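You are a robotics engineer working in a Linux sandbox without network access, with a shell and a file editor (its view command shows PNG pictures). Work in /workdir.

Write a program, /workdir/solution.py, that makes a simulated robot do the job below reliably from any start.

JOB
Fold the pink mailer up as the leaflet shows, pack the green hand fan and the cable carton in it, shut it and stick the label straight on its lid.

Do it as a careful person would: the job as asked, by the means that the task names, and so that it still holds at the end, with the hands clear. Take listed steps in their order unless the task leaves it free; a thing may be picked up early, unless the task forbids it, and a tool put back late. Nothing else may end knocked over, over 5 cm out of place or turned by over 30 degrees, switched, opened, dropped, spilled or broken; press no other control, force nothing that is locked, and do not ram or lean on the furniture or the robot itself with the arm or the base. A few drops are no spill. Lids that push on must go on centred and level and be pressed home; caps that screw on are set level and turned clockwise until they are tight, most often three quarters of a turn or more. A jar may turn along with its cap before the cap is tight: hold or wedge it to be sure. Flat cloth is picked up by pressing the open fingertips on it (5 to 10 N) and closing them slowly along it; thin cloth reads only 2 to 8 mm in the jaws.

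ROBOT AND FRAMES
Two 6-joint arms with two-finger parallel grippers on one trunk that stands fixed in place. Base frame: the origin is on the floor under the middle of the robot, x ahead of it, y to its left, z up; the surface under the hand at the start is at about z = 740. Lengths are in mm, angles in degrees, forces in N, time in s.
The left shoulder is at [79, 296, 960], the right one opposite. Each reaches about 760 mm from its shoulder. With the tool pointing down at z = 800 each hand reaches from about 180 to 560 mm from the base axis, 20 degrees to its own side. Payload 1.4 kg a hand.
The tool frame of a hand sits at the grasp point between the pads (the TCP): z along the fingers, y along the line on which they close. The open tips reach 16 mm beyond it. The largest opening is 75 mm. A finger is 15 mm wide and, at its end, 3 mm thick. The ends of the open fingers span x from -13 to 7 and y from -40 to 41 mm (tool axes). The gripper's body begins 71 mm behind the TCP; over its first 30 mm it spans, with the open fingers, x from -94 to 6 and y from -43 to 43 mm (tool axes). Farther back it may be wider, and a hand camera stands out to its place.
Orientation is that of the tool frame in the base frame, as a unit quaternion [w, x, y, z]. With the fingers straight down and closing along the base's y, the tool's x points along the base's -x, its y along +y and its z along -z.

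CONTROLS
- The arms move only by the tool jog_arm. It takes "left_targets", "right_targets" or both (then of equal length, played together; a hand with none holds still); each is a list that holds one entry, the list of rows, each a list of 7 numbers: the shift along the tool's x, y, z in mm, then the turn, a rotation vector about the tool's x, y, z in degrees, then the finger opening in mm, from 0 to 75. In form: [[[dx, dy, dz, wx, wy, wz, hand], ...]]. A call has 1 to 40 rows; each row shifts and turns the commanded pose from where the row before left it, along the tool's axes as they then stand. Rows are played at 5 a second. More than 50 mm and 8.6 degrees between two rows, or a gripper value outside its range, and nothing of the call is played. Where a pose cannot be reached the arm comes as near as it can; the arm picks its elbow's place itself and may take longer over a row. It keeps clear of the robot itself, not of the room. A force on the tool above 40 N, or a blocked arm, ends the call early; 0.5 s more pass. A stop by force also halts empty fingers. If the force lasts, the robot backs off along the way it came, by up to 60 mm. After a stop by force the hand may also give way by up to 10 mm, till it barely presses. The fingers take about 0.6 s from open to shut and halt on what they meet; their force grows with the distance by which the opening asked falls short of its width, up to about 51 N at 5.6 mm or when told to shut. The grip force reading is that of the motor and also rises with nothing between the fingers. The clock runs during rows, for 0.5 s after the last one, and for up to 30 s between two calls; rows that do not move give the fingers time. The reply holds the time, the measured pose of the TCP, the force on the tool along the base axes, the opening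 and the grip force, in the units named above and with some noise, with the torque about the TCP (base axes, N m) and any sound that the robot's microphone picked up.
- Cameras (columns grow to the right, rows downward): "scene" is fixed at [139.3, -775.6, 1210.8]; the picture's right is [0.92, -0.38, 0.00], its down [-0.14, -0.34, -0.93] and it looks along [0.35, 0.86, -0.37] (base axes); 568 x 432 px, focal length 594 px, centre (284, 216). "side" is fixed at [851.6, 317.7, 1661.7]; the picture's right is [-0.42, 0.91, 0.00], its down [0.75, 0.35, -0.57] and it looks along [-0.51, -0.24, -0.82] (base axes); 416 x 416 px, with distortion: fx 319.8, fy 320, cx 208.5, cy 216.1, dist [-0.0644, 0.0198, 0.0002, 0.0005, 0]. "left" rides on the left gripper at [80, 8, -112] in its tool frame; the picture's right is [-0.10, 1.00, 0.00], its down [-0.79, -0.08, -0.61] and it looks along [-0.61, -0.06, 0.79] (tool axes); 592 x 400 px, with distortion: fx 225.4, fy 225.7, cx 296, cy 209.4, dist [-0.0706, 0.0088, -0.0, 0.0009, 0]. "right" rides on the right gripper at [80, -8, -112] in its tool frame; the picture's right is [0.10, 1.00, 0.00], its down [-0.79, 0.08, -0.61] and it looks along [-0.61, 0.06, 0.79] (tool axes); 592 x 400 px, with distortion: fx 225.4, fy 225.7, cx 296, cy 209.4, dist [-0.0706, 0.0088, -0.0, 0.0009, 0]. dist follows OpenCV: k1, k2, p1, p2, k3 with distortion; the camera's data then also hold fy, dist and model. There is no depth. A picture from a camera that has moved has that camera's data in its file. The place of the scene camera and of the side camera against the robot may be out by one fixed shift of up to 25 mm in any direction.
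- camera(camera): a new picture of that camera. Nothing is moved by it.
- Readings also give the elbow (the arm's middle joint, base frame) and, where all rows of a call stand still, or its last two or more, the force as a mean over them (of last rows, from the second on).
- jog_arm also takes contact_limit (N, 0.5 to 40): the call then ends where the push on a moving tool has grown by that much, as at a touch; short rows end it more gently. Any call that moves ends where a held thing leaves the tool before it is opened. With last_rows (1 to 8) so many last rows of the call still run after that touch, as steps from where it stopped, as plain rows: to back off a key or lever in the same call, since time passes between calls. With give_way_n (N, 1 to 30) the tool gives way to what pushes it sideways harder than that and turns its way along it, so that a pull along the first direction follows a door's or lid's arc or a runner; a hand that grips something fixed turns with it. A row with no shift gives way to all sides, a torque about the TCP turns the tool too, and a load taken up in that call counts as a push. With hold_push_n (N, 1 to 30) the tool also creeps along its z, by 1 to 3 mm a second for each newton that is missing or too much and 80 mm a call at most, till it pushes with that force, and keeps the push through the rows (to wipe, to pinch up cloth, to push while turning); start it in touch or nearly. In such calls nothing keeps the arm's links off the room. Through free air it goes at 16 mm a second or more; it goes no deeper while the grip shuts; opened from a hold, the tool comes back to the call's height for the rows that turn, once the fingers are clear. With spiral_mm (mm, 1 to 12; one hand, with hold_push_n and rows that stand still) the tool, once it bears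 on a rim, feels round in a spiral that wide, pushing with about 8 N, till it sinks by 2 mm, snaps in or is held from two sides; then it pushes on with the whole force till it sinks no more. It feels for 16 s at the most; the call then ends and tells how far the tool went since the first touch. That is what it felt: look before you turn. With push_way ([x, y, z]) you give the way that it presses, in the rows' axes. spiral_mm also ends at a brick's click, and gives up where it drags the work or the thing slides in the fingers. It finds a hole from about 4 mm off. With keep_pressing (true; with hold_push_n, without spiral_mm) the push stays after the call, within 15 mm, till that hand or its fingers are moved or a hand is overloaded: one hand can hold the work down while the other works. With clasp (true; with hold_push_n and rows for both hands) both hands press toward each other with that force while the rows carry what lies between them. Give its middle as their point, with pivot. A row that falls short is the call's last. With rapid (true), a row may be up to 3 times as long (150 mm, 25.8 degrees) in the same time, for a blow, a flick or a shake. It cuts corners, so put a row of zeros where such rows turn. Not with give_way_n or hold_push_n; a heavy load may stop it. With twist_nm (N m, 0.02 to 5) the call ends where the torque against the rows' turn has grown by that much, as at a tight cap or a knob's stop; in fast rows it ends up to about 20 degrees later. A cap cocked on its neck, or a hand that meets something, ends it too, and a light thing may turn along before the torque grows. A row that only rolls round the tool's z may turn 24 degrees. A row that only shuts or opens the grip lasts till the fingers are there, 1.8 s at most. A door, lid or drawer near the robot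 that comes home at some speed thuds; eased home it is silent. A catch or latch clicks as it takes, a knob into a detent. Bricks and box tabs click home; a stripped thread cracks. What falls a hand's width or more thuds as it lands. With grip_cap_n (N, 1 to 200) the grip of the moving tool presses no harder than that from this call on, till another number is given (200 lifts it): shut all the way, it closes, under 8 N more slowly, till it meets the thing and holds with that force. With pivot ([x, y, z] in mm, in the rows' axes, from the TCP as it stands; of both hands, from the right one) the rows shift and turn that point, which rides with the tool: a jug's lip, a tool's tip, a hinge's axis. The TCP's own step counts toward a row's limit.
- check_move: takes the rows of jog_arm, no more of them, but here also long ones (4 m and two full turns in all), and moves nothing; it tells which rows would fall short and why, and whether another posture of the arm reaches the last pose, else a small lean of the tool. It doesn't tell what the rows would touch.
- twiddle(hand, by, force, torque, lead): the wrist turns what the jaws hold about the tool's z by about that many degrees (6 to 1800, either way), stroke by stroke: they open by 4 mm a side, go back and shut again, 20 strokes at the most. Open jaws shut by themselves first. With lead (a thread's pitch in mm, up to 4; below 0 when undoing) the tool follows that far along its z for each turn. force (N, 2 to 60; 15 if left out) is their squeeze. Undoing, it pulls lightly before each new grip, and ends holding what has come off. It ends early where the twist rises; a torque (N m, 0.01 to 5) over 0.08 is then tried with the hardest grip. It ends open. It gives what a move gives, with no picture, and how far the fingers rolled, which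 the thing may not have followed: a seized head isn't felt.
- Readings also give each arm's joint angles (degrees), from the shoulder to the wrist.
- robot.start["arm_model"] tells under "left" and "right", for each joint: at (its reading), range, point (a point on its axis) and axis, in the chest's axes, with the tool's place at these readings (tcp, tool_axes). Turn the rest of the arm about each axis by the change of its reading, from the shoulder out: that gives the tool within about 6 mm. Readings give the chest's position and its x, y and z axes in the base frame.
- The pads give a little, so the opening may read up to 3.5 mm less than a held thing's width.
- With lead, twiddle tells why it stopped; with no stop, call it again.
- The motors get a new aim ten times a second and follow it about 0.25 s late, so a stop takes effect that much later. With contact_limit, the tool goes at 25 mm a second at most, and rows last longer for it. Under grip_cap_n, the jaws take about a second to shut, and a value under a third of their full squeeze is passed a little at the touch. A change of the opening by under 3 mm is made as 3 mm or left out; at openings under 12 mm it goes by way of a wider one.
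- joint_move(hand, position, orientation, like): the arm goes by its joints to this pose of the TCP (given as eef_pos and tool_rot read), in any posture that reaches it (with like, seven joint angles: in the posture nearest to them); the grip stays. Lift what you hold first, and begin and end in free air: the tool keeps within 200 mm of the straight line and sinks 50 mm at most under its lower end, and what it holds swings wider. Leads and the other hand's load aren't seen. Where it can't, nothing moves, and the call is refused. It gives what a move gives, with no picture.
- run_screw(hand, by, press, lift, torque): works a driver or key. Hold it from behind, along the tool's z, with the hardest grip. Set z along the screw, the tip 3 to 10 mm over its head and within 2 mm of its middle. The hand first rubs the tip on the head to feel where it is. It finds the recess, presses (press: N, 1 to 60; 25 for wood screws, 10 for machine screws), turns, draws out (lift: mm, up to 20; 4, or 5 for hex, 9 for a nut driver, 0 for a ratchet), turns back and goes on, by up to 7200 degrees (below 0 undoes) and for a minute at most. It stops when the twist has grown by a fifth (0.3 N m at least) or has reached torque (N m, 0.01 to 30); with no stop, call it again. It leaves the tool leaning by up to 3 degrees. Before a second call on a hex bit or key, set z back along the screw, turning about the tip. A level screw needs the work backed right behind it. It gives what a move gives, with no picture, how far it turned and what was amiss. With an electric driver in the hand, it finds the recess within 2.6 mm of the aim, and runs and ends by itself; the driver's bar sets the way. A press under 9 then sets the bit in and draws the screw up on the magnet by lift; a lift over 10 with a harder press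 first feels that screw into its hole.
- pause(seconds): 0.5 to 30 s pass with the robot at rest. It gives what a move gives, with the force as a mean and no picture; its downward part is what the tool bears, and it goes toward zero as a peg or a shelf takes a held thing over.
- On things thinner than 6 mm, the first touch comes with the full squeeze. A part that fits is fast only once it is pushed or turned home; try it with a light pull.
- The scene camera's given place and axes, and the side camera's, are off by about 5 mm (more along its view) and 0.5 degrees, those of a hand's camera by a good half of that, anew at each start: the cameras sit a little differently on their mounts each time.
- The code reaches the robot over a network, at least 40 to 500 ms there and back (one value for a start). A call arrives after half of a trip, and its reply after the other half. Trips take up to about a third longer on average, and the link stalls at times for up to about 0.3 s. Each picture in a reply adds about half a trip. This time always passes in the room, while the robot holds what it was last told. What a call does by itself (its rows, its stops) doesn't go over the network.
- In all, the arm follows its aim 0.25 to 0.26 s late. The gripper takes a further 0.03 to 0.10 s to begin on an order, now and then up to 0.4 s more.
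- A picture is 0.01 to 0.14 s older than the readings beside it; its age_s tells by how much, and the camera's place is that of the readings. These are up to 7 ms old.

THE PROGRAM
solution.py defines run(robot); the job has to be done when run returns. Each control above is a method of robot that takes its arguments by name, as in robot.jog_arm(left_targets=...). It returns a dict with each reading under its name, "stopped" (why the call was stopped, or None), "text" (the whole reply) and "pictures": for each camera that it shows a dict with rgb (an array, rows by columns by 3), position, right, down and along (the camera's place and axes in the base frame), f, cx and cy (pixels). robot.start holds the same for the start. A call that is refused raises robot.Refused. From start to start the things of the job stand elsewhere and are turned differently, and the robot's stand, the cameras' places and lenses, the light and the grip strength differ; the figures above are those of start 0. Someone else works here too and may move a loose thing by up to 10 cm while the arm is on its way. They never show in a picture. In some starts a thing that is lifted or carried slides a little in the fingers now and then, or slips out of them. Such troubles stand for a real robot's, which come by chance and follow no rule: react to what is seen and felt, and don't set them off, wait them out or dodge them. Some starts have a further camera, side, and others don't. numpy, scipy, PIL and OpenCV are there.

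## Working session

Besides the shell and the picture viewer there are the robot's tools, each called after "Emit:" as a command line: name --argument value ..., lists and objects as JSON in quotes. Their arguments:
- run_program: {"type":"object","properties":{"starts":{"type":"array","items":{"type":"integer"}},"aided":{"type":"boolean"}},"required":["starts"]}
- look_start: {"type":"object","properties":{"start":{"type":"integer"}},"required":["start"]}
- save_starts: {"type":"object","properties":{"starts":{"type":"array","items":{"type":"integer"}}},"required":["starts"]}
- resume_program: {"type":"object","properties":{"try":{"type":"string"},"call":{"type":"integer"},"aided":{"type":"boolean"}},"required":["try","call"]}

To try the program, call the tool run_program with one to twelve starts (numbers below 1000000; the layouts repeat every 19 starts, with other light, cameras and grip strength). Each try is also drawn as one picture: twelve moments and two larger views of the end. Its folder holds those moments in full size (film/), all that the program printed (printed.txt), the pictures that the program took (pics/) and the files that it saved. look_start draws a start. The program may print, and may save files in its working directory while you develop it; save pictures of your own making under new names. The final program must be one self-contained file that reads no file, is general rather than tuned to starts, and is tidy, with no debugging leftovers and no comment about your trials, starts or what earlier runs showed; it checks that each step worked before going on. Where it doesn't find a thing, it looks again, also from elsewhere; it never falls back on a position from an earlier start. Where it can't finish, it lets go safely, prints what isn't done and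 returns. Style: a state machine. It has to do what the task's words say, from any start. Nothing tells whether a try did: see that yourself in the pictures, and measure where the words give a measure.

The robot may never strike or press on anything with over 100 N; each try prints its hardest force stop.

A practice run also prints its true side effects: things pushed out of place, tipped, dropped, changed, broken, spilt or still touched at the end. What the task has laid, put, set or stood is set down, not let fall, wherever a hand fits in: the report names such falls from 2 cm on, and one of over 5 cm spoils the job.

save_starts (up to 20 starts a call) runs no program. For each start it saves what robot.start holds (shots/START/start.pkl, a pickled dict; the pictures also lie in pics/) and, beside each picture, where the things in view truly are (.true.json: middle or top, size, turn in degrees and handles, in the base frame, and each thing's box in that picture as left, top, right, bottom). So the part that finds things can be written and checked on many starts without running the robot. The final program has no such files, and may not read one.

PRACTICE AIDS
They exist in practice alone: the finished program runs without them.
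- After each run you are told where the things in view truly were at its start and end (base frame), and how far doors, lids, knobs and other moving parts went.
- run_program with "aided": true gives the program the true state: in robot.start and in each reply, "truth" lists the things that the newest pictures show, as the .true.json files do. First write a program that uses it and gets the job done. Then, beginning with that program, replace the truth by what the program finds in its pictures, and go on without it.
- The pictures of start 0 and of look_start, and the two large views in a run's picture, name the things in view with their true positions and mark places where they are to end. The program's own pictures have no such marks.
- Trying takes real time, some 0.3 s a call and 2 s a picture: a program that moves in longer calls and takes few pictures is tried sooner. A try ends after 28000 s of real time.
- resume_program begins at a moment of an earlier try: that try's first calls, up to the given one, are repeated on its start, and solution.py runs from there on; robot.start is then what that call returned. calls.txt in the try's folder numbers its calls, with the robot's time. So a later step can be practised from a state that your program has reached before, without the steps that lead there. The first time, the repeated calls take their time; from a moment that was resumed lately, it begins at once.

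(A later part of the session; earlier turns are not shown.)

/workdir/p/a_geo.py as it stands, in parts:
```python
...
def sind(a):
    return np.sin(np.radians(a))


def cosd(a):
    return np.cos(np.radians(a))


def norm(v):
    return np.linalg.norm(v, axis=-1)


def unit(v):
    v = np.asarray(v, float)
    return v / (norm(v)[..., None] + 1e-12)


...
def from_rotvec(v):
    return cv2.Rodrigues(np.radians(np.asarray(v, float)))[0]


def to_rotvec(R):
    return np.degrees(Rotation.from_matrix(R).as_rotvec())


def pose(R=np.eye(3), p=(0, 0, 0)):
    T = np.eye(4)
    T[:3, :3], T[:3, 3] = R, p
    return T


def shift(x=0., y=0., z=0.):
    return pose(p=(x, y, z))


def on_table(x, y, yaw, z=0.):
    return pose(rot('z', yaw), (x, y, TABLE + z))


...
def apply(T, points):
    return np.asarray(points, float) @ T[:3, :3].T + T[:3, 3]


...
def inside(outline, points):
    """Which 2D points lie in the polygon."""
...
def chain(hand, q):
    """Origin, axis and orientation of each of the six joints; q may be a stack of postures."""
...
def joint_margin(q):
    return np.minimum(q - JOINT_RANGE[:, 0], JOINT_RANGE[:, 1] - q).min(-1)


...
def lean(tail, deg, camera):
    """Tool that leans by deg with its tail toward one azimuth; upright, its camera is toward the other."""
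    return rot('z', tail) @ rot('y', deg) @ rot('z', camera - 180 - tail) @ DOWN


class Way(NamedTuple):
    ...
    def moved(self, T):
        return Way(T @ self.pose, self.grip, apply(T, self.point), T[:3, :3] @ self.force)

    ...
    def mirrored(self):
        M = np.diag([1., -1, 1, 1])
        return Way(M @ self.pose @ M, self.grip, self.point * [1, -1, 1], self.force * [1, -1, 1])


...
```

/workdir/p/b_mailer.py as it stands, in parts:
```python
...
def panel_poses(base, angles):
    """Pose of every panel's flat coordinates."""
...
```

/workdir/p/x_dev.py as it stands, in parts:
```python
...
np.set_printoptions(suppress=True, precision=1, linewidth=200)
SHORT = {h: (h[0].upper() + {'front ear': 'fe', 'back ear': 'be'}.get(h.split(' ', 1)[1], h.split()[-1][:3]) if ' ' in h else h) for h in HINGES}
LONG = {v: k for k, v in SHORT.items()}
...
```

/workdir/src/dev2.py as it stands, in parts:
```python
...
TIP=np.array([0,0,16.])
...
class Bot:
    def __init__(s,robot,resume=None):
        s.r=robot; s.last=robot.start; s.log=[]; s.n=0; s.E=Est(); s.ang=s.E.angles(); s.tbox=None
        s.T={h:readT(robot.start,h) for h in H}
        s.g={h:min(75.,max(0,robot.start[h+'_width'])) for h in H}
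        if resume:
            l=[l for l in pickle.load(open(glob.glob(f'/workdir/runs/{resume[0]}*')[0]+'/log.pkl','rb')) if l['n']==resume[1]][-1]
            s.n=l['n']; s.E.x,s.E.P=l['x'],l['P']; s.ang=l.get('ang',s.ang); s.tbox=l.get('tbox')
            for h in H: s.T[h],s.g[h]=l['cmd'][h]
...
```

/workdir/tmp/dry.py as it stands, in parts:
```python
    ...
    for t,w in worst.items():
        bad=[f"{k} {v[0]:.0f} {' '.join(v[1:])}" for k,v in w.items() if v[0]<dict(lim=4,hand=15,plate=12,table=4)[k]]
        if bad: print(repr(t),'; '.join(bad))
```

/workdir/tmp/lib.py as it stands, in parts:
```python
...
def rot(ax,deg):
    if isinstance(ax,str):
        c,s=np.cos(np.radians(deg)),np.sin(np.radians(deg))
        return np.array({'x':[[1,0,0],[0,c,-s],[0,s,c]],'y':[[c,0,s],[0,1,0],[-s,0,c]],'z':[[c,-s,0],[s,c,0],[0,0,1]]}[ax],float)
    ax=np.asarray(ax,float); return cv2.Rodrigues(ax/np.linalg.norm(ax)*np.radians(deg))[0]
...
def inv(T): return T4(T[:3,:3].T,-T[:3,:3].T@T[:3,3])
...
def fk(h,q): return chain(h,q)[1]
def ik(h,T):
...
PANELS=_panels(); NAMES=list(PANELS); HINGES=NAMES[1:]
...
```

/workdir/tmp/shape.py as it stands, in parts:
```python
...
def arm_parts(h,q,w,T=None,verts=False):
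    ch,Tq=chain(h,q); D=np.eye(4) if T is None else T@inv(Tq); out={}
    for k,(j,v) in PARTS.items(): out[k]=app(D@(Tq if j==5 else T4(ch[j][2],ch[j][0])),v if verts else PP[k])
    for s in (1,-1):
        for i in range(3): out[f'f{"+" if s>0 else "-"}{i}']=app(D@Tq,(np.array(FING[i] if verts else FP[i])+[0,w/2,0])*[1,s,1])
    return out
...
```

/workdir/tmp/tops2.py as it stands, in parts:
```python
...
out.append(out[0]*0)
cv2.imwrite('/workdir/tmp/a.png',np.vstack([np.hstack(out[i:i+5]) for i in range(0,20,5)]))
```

```bash
mkdir -p /workdir/t; cd /workdir; cat > t/tool.py <<'E'
import glob,pickle,sys,os
for _f in sorted(glob.glob('/workdir/p/[a-w]_*.py')): exec(compile(open(_f).read(),_f,'exec'))
from scipy.spatial import cKDTree, ConvexHull
np.set_printoptions(suppress=True, precision=1, linewidth=200)
SHORT = {h: (h[0].upper() + {'front ear': 'fe', 'back ear': 'be'}.get(h.split(' ', 1)[1], h.split()[-1][:3]) if ' ' in h else h) for h in HINGES}
LONG = {v: k for k, v in SHORT.items()}
def A(base=FLAT,**kw):
    a=dict(base)
    for k,v in kw.items():
        for n in HINGES:
            if SHORT[n]==k or SHORT[n][1:]==k and ' ' in n: a[n]=v
    return a
def hullpts(V,step):
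    V=np.array(V,float); h=ConvexHull(V); out=[]
    for s in h.simplices:
        a,b,c=V[s]; n=int(np.ceil(max(norm(b-a),norm(c-a),norm(c-b))/step))
        out+=[a+(b-a)*i/n+(c-a)*j/n for i in range(n+1) for j in range(n+1-i)]
    out=np.array(out); _,k=np.unique(np.round(out/step*1.2),axis=0,return_index=True); return np.r_[V,out[k]]
def boxv(x,y,z): return [(a,b,c) for a in x for b in y for c in z]
def cyl(p,q,r,n=12):
    p,q=np.array(p,float),np.array(q,float); d=unit(q-p); u=unit(np.cross(d,[.3,.5,.81])); v=np.cross(d,u)
    return [e+r*(np.cos(a)*u+np.sin(a)*v) for e in (p,q) for a in np.arange(n)*2*np.pi/n]
FING=[boxv((-8,7),(0,3),(16,))+boxv((-33,7),(0,6.6),(-14,)), boxv((-33,7),(0,6.6),(-14,))+boxv((-68,7),(0,18),(-42,)), boxv((-68,7),(0,18),(-42,))+boxv((-95,7),(0,25),(-52,-60))]
PARTS={'rail':(5,boxv((-95,7),(-46,46),(-57,-82))),'barrel':(5,cyl((-44,0,-82),(-44,0,-195),29)),'boom':(5,boxv((-15,80),(-5,5),(-116,-126))),'cam':(5,[np.array(v)@rot('y',38)+[87,0,-121] for v in boxv((-12,12),(-20,20),(-12,12))]),
 'yawm':(3,cyl((-35,0,74.4),(-97,0,74.4),30)),'pitch':(3,cyl((0,-35,0),(0,35,0),32)+boxv((-60,-30),(-25,25),(60,))),'fore':(2,cyl((-60,0,40),(-60,0,215),36))}
PP={k:hullpts(v,9 if j==5 else 14) for k,(j,v) in PARTS.items()}; FP=[hullpts(v,s) for v,s in zip(FING,(4,6,8))]
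def arm_parts(h,T,w,verts=False):
    q=ik(h,T); ch=chain(h,q); Tq=fk(h,q); D=T@inv(Tq); out={}
    for k,(j,v) in PARTS.items(): out[k]=apply(D@(Tq if j==5 else pose(ch[j][2],ch[j][0])),v if verts else PP[k])
    for s in (1,-1):
        for i in range(3): out[f'f{"+" if s>0 else "-"}{i}']=apply(T,(np.array(FING[i] if verts else FP[i])+[0,w/2,0])*[1,s,1])
    return out
def box_dist(P,lo,hi):
    d=np.maximum(np.array(lo)-P,P-np.array(hi)); return norm(np.maximum(d,0))+np.minimum(d.max(1),0)
def pair_dist(A,B):
    kb=list(B); t=cKDTree(np.vstack([B[k] for k in kb])); ib=np.repeat(np.arange(len(kb)),[len(B[k]) for k in kb]); best=(99,'','')
    for k,P in A.items():
        d,i=t.query(P,distance_upper_bound=99); j=d.argmin()
        if d[j]<best[0]: best=(d[j],k,kb[ib[i[j]]])
    return best
def poly_dist(poly,p):
    a=poly[None]; e=np.roll(poly,-1,0)[None]-a; d=p[:,None]-a
    t=np.clip((d*e).sum(2)/(e*e).sum(2),0,1); return norm(d-t[...,None]*e).min(1)*~inside(poly,p)
def panel_clear(parts,B,ang,skip=(),far=30):
    "skip: panels that the fingers may touch"
    ks=[k for k in parts if k!='fore']; P=np.vstack([parts[k] for k in ks]); ib=np.repeat(np.arange(len(ks)),[len(parts[k]) for k in ks]); fin=np.array([k[:2] in('f+','f-') for k in ks])[ib]
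    best=(far,'','')
    for n,T in panel_poses(B,ang).items():
        Q=(P-T[:3,3])@T[:3,:3]; po=PANELS[n].outline; m=(np.abs(Q[:,2]-1.5)<best[0]+2)&(Q[:,:2]>po.min(0)-best[0]).all(1)&(Q[:,:2]<po.max(0)+best[0]).all(1)
        if SHORT.get(n,n) in skip: m&=~fin
        if m.any():
            d=np.hypot(poly_dist(po,Q[m,:2]),np.maximum(np.abs(Q[m,2]-1.5)-1.5,0)); i=d.argmin()
            if d[i]<best[0]: best=(d[i],ks[ib[m][i]],SHORT.get(n,n))
    return best
def check(w,ang,skip=(),xs=(390,),ys=(-100,0,100),other=None):
    "left-hand way in the box frame"
    out={}
    def put(k,v): out[k]=min(out.get(k,v),v)
    for x in xs:
      for i,y in enumerate(ys):
        B=on_table(x,y,0); T=B@w.pose; q=ik('left',T); m=np.minimum(q-JOINT_RANGE[:,0],JOINT_RANGE[:,1]-q); put('lim',(m.min(),f'q{m.argmin()} y{y}'))
        if m.min()<-5: continue
        P=arm_parts('left',T,w.grip)
        put('table',min((V[:,2].min()-740,k) for k,V in P.items() if k[-1]!='0'))
        put('plate',min((box_dist(V,(-200,-450,870),(150,450,920)).min(),k) for k,V in P.items()))
        if i in (0,len(ys)-1) and x==xs[0]: put('card',panel_clear(P,B,ang,skip))
        if other is not None and i==len(ys)//2: put('hand',pair_dist(P,arm_parts('right',B@other.mirrored().pose,other.grip)))
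    return out
def fmt(o): return '; '.join(f"{k} {v[0]:.0f} {' '.join(v[1:])}" for k,v in o.items() if v[0]<25)
def worst(o): return min(v[0] for v in o.values())
def faces_of(V):
    V=np.array(V,float); return [V[s] for s in ConvexHull(V).simplices]
def scene(B,ang,hands,extra=()):
    F=[(apply(T,np.c_[PANELS[n].outline,np.full(len(PANELS[n].outline),1.5)]),(170,160,245),True) for n,T in panel_poses(B,ang).items()]
    for h,(T,w) in hands.items():
        for k,V in arm_parts(h,T,w,True).items(): F+=[(f,(200,120,60) if h=='left' else (70,170,70),False) for f in faces_of(V)]
    for V in extra: F+=[(f,(110,110,110),False) for f in faces_of(V)]
    return F
def render(F,B,az,el,c=(0,0,70),size=(400,330),sc=.75):
    d=-np.array([cosd(el)*cosd(az),cosd(el)*sind(az),sind(el)]); r=unit(np.cross(d,[0,0,1])); R=np.c_[r,np.cross(d,r),d]
    W,Hh=size; im=np.full((Hh,W,3),235,np.uint8); Z=np.full((Hh,W),1e9)
    for P,col,edge in F:
        Q=(apply(inv(B),P)-c)@R*sc+[W/2,Hh/2,0]; n=unit(np.cross(Q-Q.mean(0),np.roll(Q,-1,0)-Q.mean(0)).sum(0))
        lo=np.maximum(Q[:,:2].min(0).astype(int)-1,0); hi=np.minimum(Q[:,:2].max(0).astype(int)+2,size)
        if (hi<=lo).any(): continue
        m=np.zeros((hi-lo)[::-1],np.uint8); pts=np.int32((Q[:,:2]-lo)*16); cv2.fillPoly(m,[pts],1,shift=4)
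        if edge: cv2.polylines(m,[pts],True,2,1,shift=4)
        x,y=np.meshgrid(np.arange(lo[0],hi[0]),np.arange(lo[1],hi[1])); z=np.clip(Q[0,2]-(n[0]*(x-Q[0,0])+n[1]*(y-Q[0,1]))/(n[2] if abs(n[2])>1e-3 else 1e-3),Q[:,2].min(),Q[:,2].max())-(m==2)*.8
        s=np.s_[lo[1]:hi[1],lo[0]:hi[0]]; k=(m>0)&(z<Z[s]); Z[s][k]=z[k]
        im[s][k]=np.array(col)*(.55+.45*abs(n@[.3,.5,.81])); im[s][k&(m==2)]=(40,20,90)
    return im
def sheet(ims,cols,f='/workdir/tmp/a.png'):
    ims=list(ims); H=max(i.shape[0] for i in ims); W=max(i.shape[1] for i in ims)
    ims=[np.pad(i,((0,H-i.shape[0]),(0,W-i.shape[1]),(0,0))) for i in ims]
    while len(ims)%cols: ims.append(ims[0]*0)
    cv2.imwrite(f,np.vstack([np.hstack(ims[i:i+cols]) for i in range(0,len(ims),cols)]))
def draw(states,views,B=None,cols=None,**kw):
    B=on_table(390,0,0) if B is None else B
    sheet([render(scene(B,ang,{h:(B@(w if h=='left' else w.mirrored()).pose,w.grip) for h,w in hands.items()}),B,*v,**kw) for v in views for ang,hands in states],cols or len(states))
def load(run): return pickle.load(open(glob.glob(f'/workdir/runs/{run}*')[0]+'/log.pkl','rb'))
def optimise(f,x0,steps,n=250,seed=0):
    rng=np.random.default_rng(seed); x=np.array(x0,float); best=f(x); s=1.
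    for i in range(n):
        c=x+rng.normal(0,1,len(x))*np.array(steps)*s*(rng.random(len(x))<max(.3,2/len(x))); v=f(c)
        if v>best: x,best=c,v
        s=1-.8*i/n
    return x,best
E
cat > p/f_ways.py <<'E'

# ---------------------------------------------------------------- ways of the left hand in the mailer's frame

SHUT_FINGERS = np.array([(x, y, z) for z, back, half in ((16, -8, 3), (8, -15, 4), (1, -20, 4.8), (-14, -33, 6.6))
                         for x in (back, 7) for y in (-half, half)], float)


def against(panel, angles, spot, R, force=0., gap=0.):
    """Shut fingers that touch the outer face of a panel near a spot of its flat outline."""
    T = panel_poses(EYE, angles)[panel]
    point, inward = apply(T, [*spot, 0]), T[:3, 2]
    corners = apply(inv(T) @ way(point, R).pose, SHUT_FINGERS)
    behind = inside(PANELS[panel].outline, corners[:, :2])
    behind[:4] = True
    return way(point - inward * (corners[behind, 2].max() + gap), R, force=inward * force)


def pinching(panel, angles, spot, tail, grip=0.):
    """Fingers about a panel, with the tool's tail toward an azimuth in the panel's plane."""
    z, y = -np.array([cosd(tail), sind(tail), 0]), np.array([0, 0, -1.])
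    return Way(panel_poses(EYE, angles)[panel] @ pose(np.c_[np.cross(y, z), y, z], (*spot, CARD / 2)), grip)


def along(x, table):
    """Interpolate the other columns of a table by its first."""
    table = np.array(table, float)
    return [np.interp(x, table[:, 0], column) for column in table.T[1:]]

E
cat > t/o1.py <<'E'
from tool import *
base=A(front=73,back=75,lid=6)
which=sys.argv[1]
name='left back ear' if which=='b' else 'left front ear'; sk=(SHORT[name],); sg=1 if which=='b' else -1
if which=='b': base=A(base,fe=0)
else: base=A(base,be=80)
knots=[0,50,100,155]
def path(x,a):
    t,l,c=along(a,np.c_[knots,x[:12].reshape(4,3)])
    return against(name,A(base,**{sk[0]:a}),(sg*x[12],153),lean(t,l,c))
def f(x):
    s=[worst(check(path(x,a),A(base,**{sk[0]:a}),sk,ys=(-100,100))) for a in (0,25,50,75,100,128,155)]
    K=x[:12].reshape(4,3); Rs=[lean(*k) for k in K]
    return min(min(s),20)+.1*np.minimum(s,22).mean()-.02*sum(norm(to_rotvec(a.T@b)) for a,b in zip(Rs,Rs[1:]))-.3*abs(x[12]-106)-.03*K[:,1].max()
x0=[80,55,180,110,52,170,150,45,140,180,38,100,106] if which=='b' else [180,15,90,150,10,90,90,5,90,0,5,90,106]
x,v=optimise(f,x0,[15,6,20]*4+[3],n=500); print(x.round(),v)
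for a in (-5,0,12,25,37,50,62,75,87,100,115,128,140,155,165): print(a,fmt(check(path(x,a),A(base,**{sk[0]:a}),sk)))
E
cd t; (time python3 o1.py b > ../tmp/o1b.txt) 2>&1 | grep real & python3 o1.py f > ../tmp/o1f.txt; wait; cat ../tmp/o1b.txt ../tmp/o1f.txt
```

```text
real	0m46.547s
[119.  61. 181. 120.  59. 181. 159.  38. 136. 177.  46. 110. 106.] 18.31647783857998
-5 card 20 rail Lwin
0 card 22 rail Lwin
12 
25 
37 
50 card 23 rail Lwin
62 card 21 f-2 Lwin
75 card 22 f+2 Lwin
87 card 24 rail Lwin
100 
115 
128 
140 
155 card 20 f+0 back
165 card 12 f+0 back
[ 92.  18.  83.  91.   9.  82. 105.   5.  81. -17.  -3.  82. 106.] 21.276921064802906
-5 card 19 f+1 front
0 card 20 f+1 front
12 card 22 f+1 front
25 card 22 f-1 front
37 card 22 f-1 front
50 card 24 f-1 front
62 
75 
87 
100 
115 
128 
140 
155 card 23 f-0 front
165 card 14 f-0 front
```

```bash
cd /workdir; cat > p/f_ways.py <<'E'

# ---------------------------------------------------------------- ways of the left hand in the mailer's frame

FINGER_CORNERS = np.array([(x, y, z) for z in np.arange(16, -20, -3.)
                           for x in (7, np.interp(z, [-20, 16], [-38, -8]))
                           for y in (0, np.interp(z, [-20, 16], [7.3, 3]))])
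UPRIGHT = {'front': 90., 'back': 90.}


def along(x, table):
    """Interpolate the other columns of a table by its first."""
    table = np.array(table, float)
    return [np.interp(x, table[:, 0], column) for column in table.T[1:]]


def against(panel, angles, spot, R, grip=0., finger=-1, force=0.):
    """A finger that touches the outer face of a panel, its tip near a spot of the flat outline."""
    T = panel_poses(EYE, angles)[panel]
    point, inward = apply(T, [*spot, 0]), T[:3, 2]
    fingers = [finger] if grip else [1, -1]
    corners = np.vstack([(FINGER_CORNERS + [0, grip / 2, 0]) * [1, s, 1] for s in fingers])
    flat = apply(inv(T) @ way(point, R, grip, pad(grip, finger)).pose, corners)
    touching = inside(PANELS[panel].outline, flat[:, :2]) | (corners[:, 2] == TIP[2])
    return way(point - inward * flat[touching, 2].max(), R, grip, pad(grip, finger), inward * force)


def pinching(panel, angles, spot, tail, grip=0.):
    """Fingers about a panel, with the tool's tail toward an azimuth in the panel's plane."""
    z, y = -np.array([cosd(tail), sind(tail), 0]), np.array([0, 0, -1.])
    return Way(panel_poses(EYE, angles)[panel] @ pose(np.c_[np.cross(y, z), y, z], (*spot, CARD / 2)), grip)


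class Edge(NamedTuple):
    """A cut edge by which a pad can lift a flat panel about a hinge."""
    hinge: str
    spot: tuple
    tool: np.ndarray
    finger: int
    weight: float

    def way(self, angle, push=0., away=0., grip=50.):
        """The pad's end at the edge, pushing toward the hinge and bearing the fold's resistance."""
        panel = PANELS[self.hinge]
        outward = np.cross([0, 0, 1], panel.axis)
        R = from_rotvec(panel.axis * angle)
        point = panel.hinge + R @ ([*self.spot, -1] + away * outward - panel.hinge)
        lift = np.interp(angle, [0, 1, 6], [-1.5, 0, self.weight])
        return way(point, self.tool, grip, pad(grip, self.finger), R @ ([0, 0, lift] - push * outward))


def ear_edge(hand):
    return Edge('left back ear', (95, 167), lean(90, 12, 180), 1, 1.5)


FRONT_EDGE = Edge('front', (-136.5, 60), lean(180, 12, 90), -1, 3.)
FLAP_EDGE = Edge('left outer', (0, 267), lean(90, 12, 180), 1, 1.)
EAR_EDGE = Edge('left back ear', (95, 167), lean(90, 12, 180), 1, 1.5)


def under_lid(angle, out=0.):
    """Shut fingers under the lid's left corner, with the back wall at this angle."""
    R = lean(*along(angle, [(15, 102, 62, 180), (70, 92, 58, 180), (100, 88, 48, 180), (150, 88, 25, 110)]))
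    X, Y = along(angle, [(60, 247, 86), (130, 200, 60)])
    return against('lid', {**FLAT, 'back': angle}, (X, Y), R).moved(shift(y=out))


def on_front_wall(angle):
    R = lean(180, np.interp(angle, [60, 140], [15, 5]), 90)
    return against('front', {**FLAT, 'front': angle}, (-123, FRONT_EDGE.spot[1]), R, 50)


def on_ear(wall, wall_angle, angle):
    if wall == 'back':
        R = lean(*along(angle, [(0, 118, 60, 180), (50, 120, 58, 180), (100, 159, 40, 136), (155, 177, 44, 110)]))
    else:
        R = lean(90, np.interp(angle, [0, 150], [16, 2]), 85)
    ear = f'left {wall} ear'
    return against(ear, {**FLAT, wall: wall_angle, ear: angle}, (106 if wall == 'back' else -106, 153), R)


def flap_angles(angle):
    """The side flap stands up to 90 degrees and then rolls over, by up to 180 more."""
    roll = max(angle - 90, 0)
    top = min(roll, 45 + roll / 4)
    return {'left outer': min(angle, 90), 'left top': top, 'left inner': roll - top}


def on_flap(angle):
    """The inner finger drives the side flap; the outer one comes to bear on the outer wall."""
    angles = {**FLAT, **flap_angles(angle)}
    R = lean(90, np.interp(angle, [30, 90, 180, 215], [28, 15, 15, 0]), 180)
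    spot = (-28, 250)
    grip = 75.
    if angle > 185:
        tip = against('left inner', angles, spot, R, grip).point
        grip = np.clip((116 - tip[1]) / R[1, 1], 0, 75)
    return against('left inner', angles, spot, R, grip)

E
python3 - <<'E'
import re
s=open('/workdir/p/f_ways.py').read()
s=s.replace('''def ear_edge(hand):
    return Edge('left back ear', (95, 167), lean(90, 12, 180), 1, 1.5)


''','').replace("UPRIGHT = {'front': 90., 'back': 90.}\n","")
open('/workdir/p/f_ways.py','w').write(s)
E
cat > t/o2.py <<'E'
from tool import *
base=A(back=75,lid=6)
fw=[(FRONT_EDGE.way(a),A(base,front=a)) for a in (0,30,60)]+[(on_front_wall(a),A(base,front=a)) for a in (70,90,110,130,145)]
for w,a in fw: print('front',a['front'],w.point,fmt(check(w,a,('front',),ys=(0,100))))
def f(x):
    h=way((x[0],x[1],3),lean(*x[2:]))
    s=[check(h.mirrored().mirrored(),a,('base',),ys=(-100,0)) for w,a in (fw[0],fw[-1])]
    for o in s: o['table']=(30,)
    d=[pair_dist(arm_parts('left',on_table(390,50,0)@w.pose,w.grip),arm_parts('right',on_table(390,50,0)@h.mirrored().pose,0))[0] for w,a in fw[1::2]]
    return min(min(map(worst,s)),min(d)-8,22)-.02*x[3]-3*max(0,x[1]-100)
x,v=optimise(f,[30,90,90,30,120],[8,5,20,8,25],150); print(x,v)
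base=A(front=73,back=75,lid=6,fe=80,be=80)
for a in (0,30,60,80): print('edge',a,FLAP_EDGE.way(a).point,fmt(check(FLAP_EDGE.way(a),A(base,Lout=a),('Linn',))))
for a in (25,45,70,90,120,150,180,195,210,230,250,270):
    w=on_flap(a); print('flap',a,w.point,'%.0f'%w.grip,apply(w.pose,pad(w.grip,1)),fmt(check(w,{**base,**flap_angles(a)},('Linn',))))
for a in (15,27,40,60,90,110,130,150): print('lid',a,fmt(check(under_lid(a),A(back=a,Lbe=10),('lid',),xs=(320,345),ys=(0,100),other=way((0,172,3),lean(90,30,180)))))
for a in (0,30,50,70,80):
  for e in (30,): print('pinch',a,e,fmt(check(pinching('left back ear',A(back=a,Lbe=e),(95,146),72),A(back=a,Lbe=e),('Lbe',),xs=(320,345),ys=(0,100),other=way((-25,70,3),lean(90,30,180)))))
E
cd t; python3 o2.py
```

```text
front 0 [-136.5   60.    -1. ] card 24 f+0 base
front 30 [-127.7   60.    36.8] 
front 60 [-101.2   60.    65.2] 
front 70 [-85.2  60.   58.3] 
front 90 [-63.  60.  63.] 
front 110 [-41.9  60.   59.8] 
front 130 [-23.1  60.   49.6] card 24 yawm tuck
front 145 [-12.  60.  38.] card 6 yawm tuck
[ 57.5  92.3  74.1  -3.6 189.5] 0.07128226332781529
edge 0 [  0. 267.  -1.] card 21 f-0 Ltop
edge 30 [  0.  247.7  76.2] card 20 f-2 Lwin
edge 60 [  0.  192.3 133.4] 
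edge 80 [  0.  142.5 152.4] lim 22 q3 y-100; card 10 f-2 tuck
flap 25 [-28.  247.7  36.8] 75 [-28.  313.9   1.6] table 25 f+1
flap 45 [-28.  219.8  88.3] 75 [-28.  287.9  56.9] 
flap 70 [-28.  166.5 127.6] 75 [-28.  237.3 102.8] 
flap 90 [-28.  117.7 138.2] 75 [-28.  190.1 118.8] 
flap 120 [-28.   85.6 131.7] 75 [-28.  158.  112.3] 
flap 150 [-28.   61.  109.3] 75 [-28.  133.4  89.9] card 11 yawm tuck
flap 180 [-28.   52.1  80.7] 75 [-28.  124.6  61.3] card 0 yawm tuck
flap 195 [-28.   53.4  66. ] 63 [-28.  116.   56.6] card 0 yawm tuck
flap 210 [-28.   58.4  52.3] 58 [-28.  116.   50.1] card 0 yawm tuck
flap 230 [-28.   70.1  36.8] 46 [-28.  116.   36.8] card 0 yawm tuck
flap 250 [-28.   86.2  26.2] 30 [-28.  116.   26.2] card 0 f+0 Lfe
flap 270 [-28.  104.8  21.8] 11 [-28.  116.   21.8] card 0 yawm lid
lid 15 lim 15 q2 y100; card 0 f+1 Lwin
lid 27 lim 13 q2 y100; card 0 f+0 Lwin
lid 40 lim 18 q2 y100; card 0 f-0 Lwin
lid 60 lim 18 q3 y100; card 2 f-0 tuck
lid 90 card 0 f+0 Lwin
lid 110 card 10 f+1 Lwin
lid 130 
lid 150 
pinch 0 30 lim -14 q3 y100; table -8 rail; card 6 f+2 Lwin
pinch 30 30 card 6 f+2 Lwin
pinch 50 30 card 6 f+2 Lwin
pinch 70 30 table 2 cam; card 2 cam Linn
pinch 80 30 lim 22 q2 y0; table -12 cam; card 0 cam Linn
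```

```bash
cd /workdir; cat > t/o3.py <<'E'
from tool import *
H=way((0,172,3),lean(90,30,180))
knots=[0,30,60,100,145]
def st(x,a):
    e=np.interp(a,knots,x[3:8]); ang=A(back=a,Lwin=e); return pinching('left wing',ang,x[1:3],x[0]),ang
def f(x):
    s=[worst(check(*st(x,a),('Lwin',),xs=(320,350),ys=(0,100))) for a in (0,15,30,60,80,100,122,145)]
    return min(min(s),15)+.1*np.minimum(s,20).mean()-2*np.maximum(-x[3:8],0).sum()-.02*x[3:8].sum()-abs(x[2]-146)-.1*abs(x[1]-203)
x,v=optimise(f,[float(sys.argv[1]),203,146,45,35,20,5,0],[4,4,1,4,6,6,6,6],200); print(x,v)
for a in (0,10,20,30,45,60,80,100,122,135,145,152): w,ang=st(x,a); print(a,fmt(check(w,ang,('Lwin',),xs=(320,350),ys=(0,100),other=H)),ik('left',on_table(330,50,0)@w.pose))
E
cd t; python3 o3.py 70 > ../tmp/o1b.txt & python3 o3.py 85 > ../tmp/o1f.txt; wait; cat ../tmp/o1b.txt ../tmp/o1f.txt; cat ../runs/022_start2/printed.txt ../runs/023_start2/printed.txt | cut -c1-150
```

```text
[ 87.4 192.9 145.8  51.2  22.3  29.9  10.6   1.7] -61.87909889952337
0 lim -38 q2 y100 [ 2.  72.9 44.7 64.2 51.2  0.5]
10  [-0.8 61.3 66.8 46.8 41.6 -4.2]
20  [ -3.4  55.5  79.   35.9  31.3 -10.6]
30 lim 19 q4 y100 [ -5.6  53.5  84.6  32.3  20.8 -20.9]
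45 lim 19 q4 y100 [ -5.5  36.6 110.1   4.3  23.1 -16.3]
60 lim 18 q4 y100 [ -5.4  23.7 132.7 -24.7  25.8 -11.8]
80 lim 4 q4 y100 [ -9.   24.  145.3 -49.1  12.1 -20.2]
100 lim -57 q5 y100 [ -12.    39.4  119.9   77.5    1.4 -156.6]
122 lim -57 q3 y0 [-15.1  53.  125.6  98.6   8.5 141.1]
135 lim -79 q3 y0 [-17.   56.2 129.3  87.8  12.6 131.8]
145 lim -45 q5 y0 [-18.4  59.5 131.   79.   15.3 125.5]
152 lim -96 q3 y0; table -15 yawm; card 0 cam Linn [-19.6  64.7 130.7  75.5  16.4 117.2]
[ 90.4 200.8 146.1  49.5  15.7  31.6   5.   -1. ] -53.28047960017884
0 lim -20 q2 y100 [ 1.3 71.  49.  58.4 49.5  2. ]
10  [-2.  61.5 68.5 41.9 37.9 -2.7]
20 lim 23 q4 y100 [-4.8 57.8 78.1 32.5 25.6 -9.6]
30 lim 12 q4 y100 [ -6.7  58.9  78.8  35.6  13.4 -24.1]
45 lim 15 q4 y100 [ -6.3  37.9 110.3  -1.8  19.5 -12.4]
60 lim 18 q4 y100 [ -5.4  22.9 135.9 -34.5  27.   -5.2]
80 lim 1 q4 y100 [ -9.8  28.2 145.3 -65.2   8.7  -8.7]
100 lim -48 q5 y100 [-12.3  52.6 109.6 117.4   7.5 160.5]
122 lim -48 q3 y0 [-15.2  52.  122.7 101.4  13.7 142.1]
135 lim -16 q5 y100 [-17.1  54.3 127.8  89.7  17.2 133.3]
145 lim -14 q5 y0 [-18.7  57.5 130.4  80.5  19.5 126.6]
152 lim -8 q5 y0; table -7 yawm; card 0 cam Linn [-19.9  61.8 130.9  75.4  20.7 119.8]
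  NOTE 40 stopped in row 7 (right hand): the force on the tool passed its limit at 40 N (the readings are from after the stop); the commanded pose is 
  NOTE 41 None ['stops so far: 1, the hardest at 40 N']
  NOTE 42 None ['stops so far: 1, the hardest at 40 N']
#42 pinch l[177 129  67] e[-4  3 -6] F[ 2  1 -1] w2 back=24 lid=2 wingL=21
  NOTE 43 None ['stops so far: 1, the hardest at 40 N']
#43 50,0,25 l[137 126 108] e[-5  0 -6] F[ 4  1 -3] w2 back=44 lid=3 wingL=23 [315.0, -12.0, 744.0, -1.0, 1]
  NOTE 44 None ['stops so far: 1, the hardest at 40 N']
#44 70,0,25 l[ 96 127 130] e[-2  1 -5] F[ 3  1 -2] w2 back=61 lid=6 wingL=23 [315.0, -12.0, 744.0, 0.0, 2]
  NOTE 45 None ['stops so far: 1, the hardest at 40 N']
#45 85,-10,25 l[ 76 130 136] e[ 2  4 -5] F[3 1 0] w2 back=68 lid=4 wingL=23 [312.0, -10.0, 745.0, 1.0, 2]
  NOTE 46 None ['stops so far: 1, the hardest at 40 N']
#46 100,-25,25 l[ 63 132 138] e[ 9  6 -2] F[ 4  1 -2] w2 back=72 lid=2 wingL=23 [310.0, -8.0, 745.0, 3.0, 2]
  NOTE 38 None ["right joints allow a turn about the tool's z of: [170.0, -70.0]"]
  NOTE 39 None ["right joints allow a turn about the tool's z of: [30.0, -30.0]"]
  NOTE 40 None ["right joints allow a turn about the tool's z of: [0.0, 0.0]"]
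#40 hold r[-46 -42   1] e[49 73 35] F[-1  1 20] w0
  NOTE 41 None ["left joints allow a turn about the tool's z of: [70.0, -160.0]"]
  NOTE 42 None ["left joints allow a turn about the tool's z of: [100.0, -140.0]"]
#42 pinch l[179 129  71] e[-1  3 -2] F[ 1  1 -1] w2 back=26 lid=1 wingL=21
  NOTE 43 None ["left joints allow a turn about the tool's z of: [100.0, -130.0]"]
#43 50,0,25 l[142 127 111] e[ 0  2 -4] F[3 1 0] w2 back=46 lid=3 wingL=24 [318.0, -9.0, 741.0, -2.0, 0]
  NOTE 44 None ["left joints allow a turn about the tool's z of: [100.0, -130.0]"]
#44 70,0,25 l[100 127 132] e[ 1  2 -3] F[ 3  0 -1] w2 back=65 lid=4 wingL=25 [318.0, -9.0, 741.0, -1.0, 0]
  NOTE 45 None ["left joints allow a turn about the tool's z of: [100.0, -130.0]"]
#45 85,-10,25 l[ 79 130 137] e[ 5  5 -4] F[ 5  0 -6] w2 back=73 lid=2 wingL=26 [316.0, -8.0, 742.0, 0.0, 0]
  NOTE 46 None ["left joints allow a turn about the tool's z of: [100.0, -130.0]"]
#46 100,-25,25 l[ 65 132 138] e[11  7 -2] F[ 3  1 -4] w2 back=78 lid=-0 wingL=25 [314.0, -7.0, 742.0, 1.0, 0]
  NOTE 48 None ["left joints allow a turn about the tool's z of: [100.0, -130.0]"]
#48 115,-40,25 l[ 54 133 139] e[18  8  5] F[ 5  1 -3] w2 back=82 lid=-2 wingL=25 [312.0, -6.0, 742.0, 2.0, 0]
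```

```bash
cd /workdir; cat > t/o3.py <<'E'
from tool import *
H=way((0,172,3),lean(90,30,180))
knots=[0,30,70,110,145]
def st(x,a):
    e=np.interp(a,knots,x[2:7]); ang=A(back=a,Lwin=e); return pinching('left wing',ang,x[:2],np.interp(a,knots,x[7:12])),ang
for x in ([200,146,45,40,20,5,0, 85,80,62,50,50],[200,146,45,45,25,10,5, 85,80,55,45,45],[195,148,45,45,25,10,0, 88,80,65,62,62]):
  x=np.array(x,float); print(x)
  for a in (0,15,30,50,70,90,110,130,145,152): w,ang=st(x,a); print(a,fmt(check(w,ang,('Lwin',),xs=(320,345),ys=(0,60),other=H)),ik('left',on_table(330,30,0)@w.pose).round())
for xx in (315,330,345,360):
  for y in (0,50,100): print(xx,y,[round(joint_margin(ik('left',on_table(xx,y,yaw)@pinching('left wing',A(Lwin=45),(197,146),az).pose))) for yaw,az in ((0,80),(0,90),(0,100),(10,80),(10,90),(20,80))])
E
cd t; python3 o3.py
```

```text
[200. 146.  45.  40.  20.   5.   0.  85.  80.  62.  50.  50.]
0 lim -76 q2 y60 [ 2. 86. 22. 77. 45. -2.]
15  [ 2. 60. 64. 49. 43. -5.]
30  [ 2. 45. 87. 31. 42. -9.]
50  [  1.  35.  99.  30.  35. -28.]
70 card 24 rail Lwin [  1.  24. 110.  31.  34. -50.]
90 card 23 rail Lwin [  3.   9. 129.  20.  37. -64.]
110 lim 23 q2 y0; card 22 rail Lwin [  7.  -6. 149.   4.  43. -74.]
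130 lim -2 q2 y0; card 22 rail Lwin [ 10. -11. 175. -34.  47. -77.]
145 lim -63 q3 y0 [  14.   75.  187. -144.   52.  -80.]
152 lim -153 q1 y60 [  17. -252.  181.  183.   55.  -81.]
[200. 146.  45.  45.  25.  10.   5.  85.  80.  55.  45.  45.]
0 lim -76 q2 y60 [ 2. 86. 22. 77. 45. -2.]
15  [ 3. 59. 65. 48. 46. -3.]
30  [ 3. 42. 89. 29. 47. -5.]
50  [  3.  33.  99.  31.  42. -24.]
70 card 23 rail Lwin [  4.  22. 109.  33.  43. -45.]
90 card 22 rail Lwin [  6.   5. 131.  18.  46. -56.]
110 lim 21 q2 y0; card 18 f+2 tuck [ 11. -10. 153.  -0.  52. -64.]
130 lim -5 q2 y60; plate 18 barrel; card 18 f+2 tuck [ 16. -12. 179. -42.  58. -67.]
145 lim -144 q1 y60 [  23.   98.  186. -172.   66.  -71.]
152 lim -163 q1 y60 [  28. -246.  178.  175.   71.  -72.]
[195. 148.  45.  45.  25.  10.   0.  88.  80.  65.  62.  62.]
0 lim -1 q2 y60 [ 2. 74. 46. 61. 45.  1.]
15  [ 3. 56. 71. 44. 46. -2.]
30  [ 3. 41. 91. 29. 47. -5.]
50  [  2.  30. 107.  20.  39. -21.]
70 card 25 rail Lwin [  1.  19. 119.  17.  35. -40.]
90 card 24 rail Lwin [  0.   7. 139.   2.  32. -54.]
110 lim 14 q2 y0; card 24 rail Lwin [ -0.  -1. 156. -13.  29. -70.]
130 lim -3 q2 y0; plate 13 pitch; card 24 rail Lwin [ -1.   7. 174. -48.  27. -83.]
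145 lim -51 q3 y0; plate -11 barrel; card 24 rail Lwin [  -2.   51.  182. -106.   27.  -92.]
152 lim -76 q3 y0; plate -24 pitch [  -2.   85.  179. -144.   26.  -92.]
315 0 [-14, 40, 45, 37, 44, 42]
315 50 [-28, 34, 44, 29, 43, 42]
315 100 [-60, 26, 43, 19, 43, 36]
330 0 [-73, 31, 45, 33, 44, 42]
330 50 [-88, 28, 44, 24, 43, 42]
330 100 [-120, 20, 43, 14, 40, 33]
345 0 [-135, 19, 45, 27, 44, 42]
345 50 [-149, 14, 44, 19, 43, 41]
345 100 [-181, -2, 41, 5, 36, 30]
360 0 [-198, -10, 41, 14, 44, 42]
360 50 [-212, -27, 38, 1, 42, 38]
360 100 [-244, -64, 32, -51, 33, 27]
```

```bash
cd /workdir; cat > t/o2.py <<'E'
from tool import *
for x in (320,330,345):
  for tilt,cam,g in ((12,90,50),(8,90,50),(8,90,75),(12,90,75)):
    e=FRONT_EDGE._replace(tool=lean(180,tilt,cam)); w=e.way(0,away=5,grip=g); w2=way(w.point,lean(180,tilt+5,cam),g,pad(g,-1))
    print(x,tilt,g,fmt(check(w,FLAT,('front','base'),xs=(x,),ys=(0,100))),'|',fmt(check(w2,FLAT,('front','base'),xs=(x,),ys=(0,100))))
H=way((45,85,3),lean(90,30,180))
for a in (70,110,145): print(a,fmt(check(on_front_wall(a),A(front=a),('front',),xs=(330,),ys=(0,50,100),other=H)),'|',fmt(check(H,A(front=a),('base',),xs=(330,),ys=(0,-100))))
for t in (0,10,20):
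  e=Edge('left wing',(200,168),rot('y',-t)@lean(90,12,180),1,1.5); print('wing edge',t,[round(joint_margin(ik('left',on_table(x,y,0)@e.way(0,away=5).pose))) for x in (330,345,360) for y in (0,100)])
H=way((195,120,3),lean(140,30,180)); print(fmt(check(H,FLAT,('lid','Lwin'),xs=(330,345,360),ys=(0,-100))))
print(fmt(check(e.way(50),A(Lwin=50),('Lwin',),xs=(330,),ys=(0,50,100),other=H)))
H=way((0,172,3),lean(90,30,180))
for az in (90,96):
  for a in (0,30,60,75,90): ang=A(back=a,Lwin=45,front=73); w=pinching('left wing',ang,(200,146),az); print(az,a,fmt(check(w,ang,('Lwin',),xs=(325,350),ys=(0,50,100),other=H)),ik('left',on_table(330,30,0)@w.pose).round())
E
cd t; python3 o2.py
```

```text
320 12 50 lim 24 q2 y100; plate -10 barrel | lim 21 q2 y100; plate -22 barrel
320 8 50 plate 0 barrel | lim 23 q2 y100; plate -13 barrel
320 8 75 plate 12 barrel | lim 25 q2 y100; plate -3 barrel
320 12 75 plate 0 barrel | lim 23 q2 y100; plate -12 barrel
330 12 50 lim 25 q2 y100; plate -2 barrel | lim 22 q2 y100; plate -14 barrel
330 8 50 plate 9 barrel | lim 24 q2 y100; plate -5 barrel
330 8 75 plate 21 barrel | plate 5 barrel
330 12 75 plate 9 barrel | lim 24 q2 y100; plate -5 barrel
345 12 50 plate 11 barrel | lim 24 q2 y100; plate -4 barrel
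345 8 50 plate 24 barrel | plate 8 barrel
345 8 75  | plate 20 barrel
345 12 75 plate 23 barrel | plate 8 barrel
70  | card 5 f+0 back
110  | card 5 f+0 back
145  | card 5 f+0 back
wing edge 0 [16, 25, -19, 9, -78, -43]
wing edge 10 [46, 47, 38, 43, 29, 35]
wing edge 20 [64, 66, 59, 63, 52, 57]
table 24 f+1

90 0 lim -36 q2 y100 [ 2. 72. 49. 56. 45.  3.]
90 30  [  3.  36. 105.   7.  46.   3.]
90 60  [  4.  14. 145. -41.  48.   3.]
90 75 lim 12 q2 y50 [  5.  15. 161. -73.  50.   2.]
90 90 lim -36 q3 y50 [   6.   39.  172. -122.   51.   -0.]
96 0 lim 24 q2 y100 [ 2. 64. 66. 40. 46.  9.]
96 30  [  2.  33. 113.  -6.  47.   9.]
96 60 lim 25 q2 y50 [  3.  18. 149. -57.  49.   8.]
96 75 lim -5 q3 y0 [  4.  25. 163. -92.  50.   7.]
96 90 lim -59 q3 y100 [   5.   54.  170. -142.   51.    5.]
```

```bash
cd /workdir; cat > t/o2.py <<'E'
from tool import *
import itertools
base=A(back=77,lid=6); B=on_table(390,50,0)
def push(a,Y=90,cam=90): return against('front',A(front=a),(-123,Y),lean(180,15,cam),50)
pp=[arm_parts('left',B@push(a).pose,50) for a in (60,110,142)]
for a in (60,110,142): print(fmt(check(push(a),A(base,front=a),('front',),ys=(0,100))))
res=[]
for X,tail,l,cam in itertools.product((20,35),(90,115,140,165),(20,32,44),(90,120,150,180)):
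    h=way((X,97,3),lean(tail,l,cam)); o=check(h,A(base,front=142),('base',),ys=(-100,0)); s=worst(o)
    if s>5:
        o2=check(h,A(base,front=110),('base',),ys=(0,)); P=arm_parts('right',B@h.mirrored().pose,0); d=min(pair_dist(p,P) for p in pp)
        res.append((min(s,worst(o2),d[0]-8),X,tail,l,cam,fmt(o),fmt(o2),d))
for r in sorted(res)[::-1][:6]: print(r)
E
cd t; python3 o2.py
```

```text
card 13 f-0 Lfe
card 13 f-0 Lfe
card 13 f-0 Lfe
(np.float64(5.651797953166425), 35, 115, 32, 90, 'table 24 f-1; card 6 f-2 Lfe', 'table 24 f-1; card 6 rail front', (np.float64(41.6734286668391), 'f-2', 'rail'))
(np.float64(-4.684611309844778), 35, 140, 20, 90, 'card 7 f-2 front', 'card 3 rail front', (np.float64(3.3153886901552223), 'yawm', 'yawm'))
```

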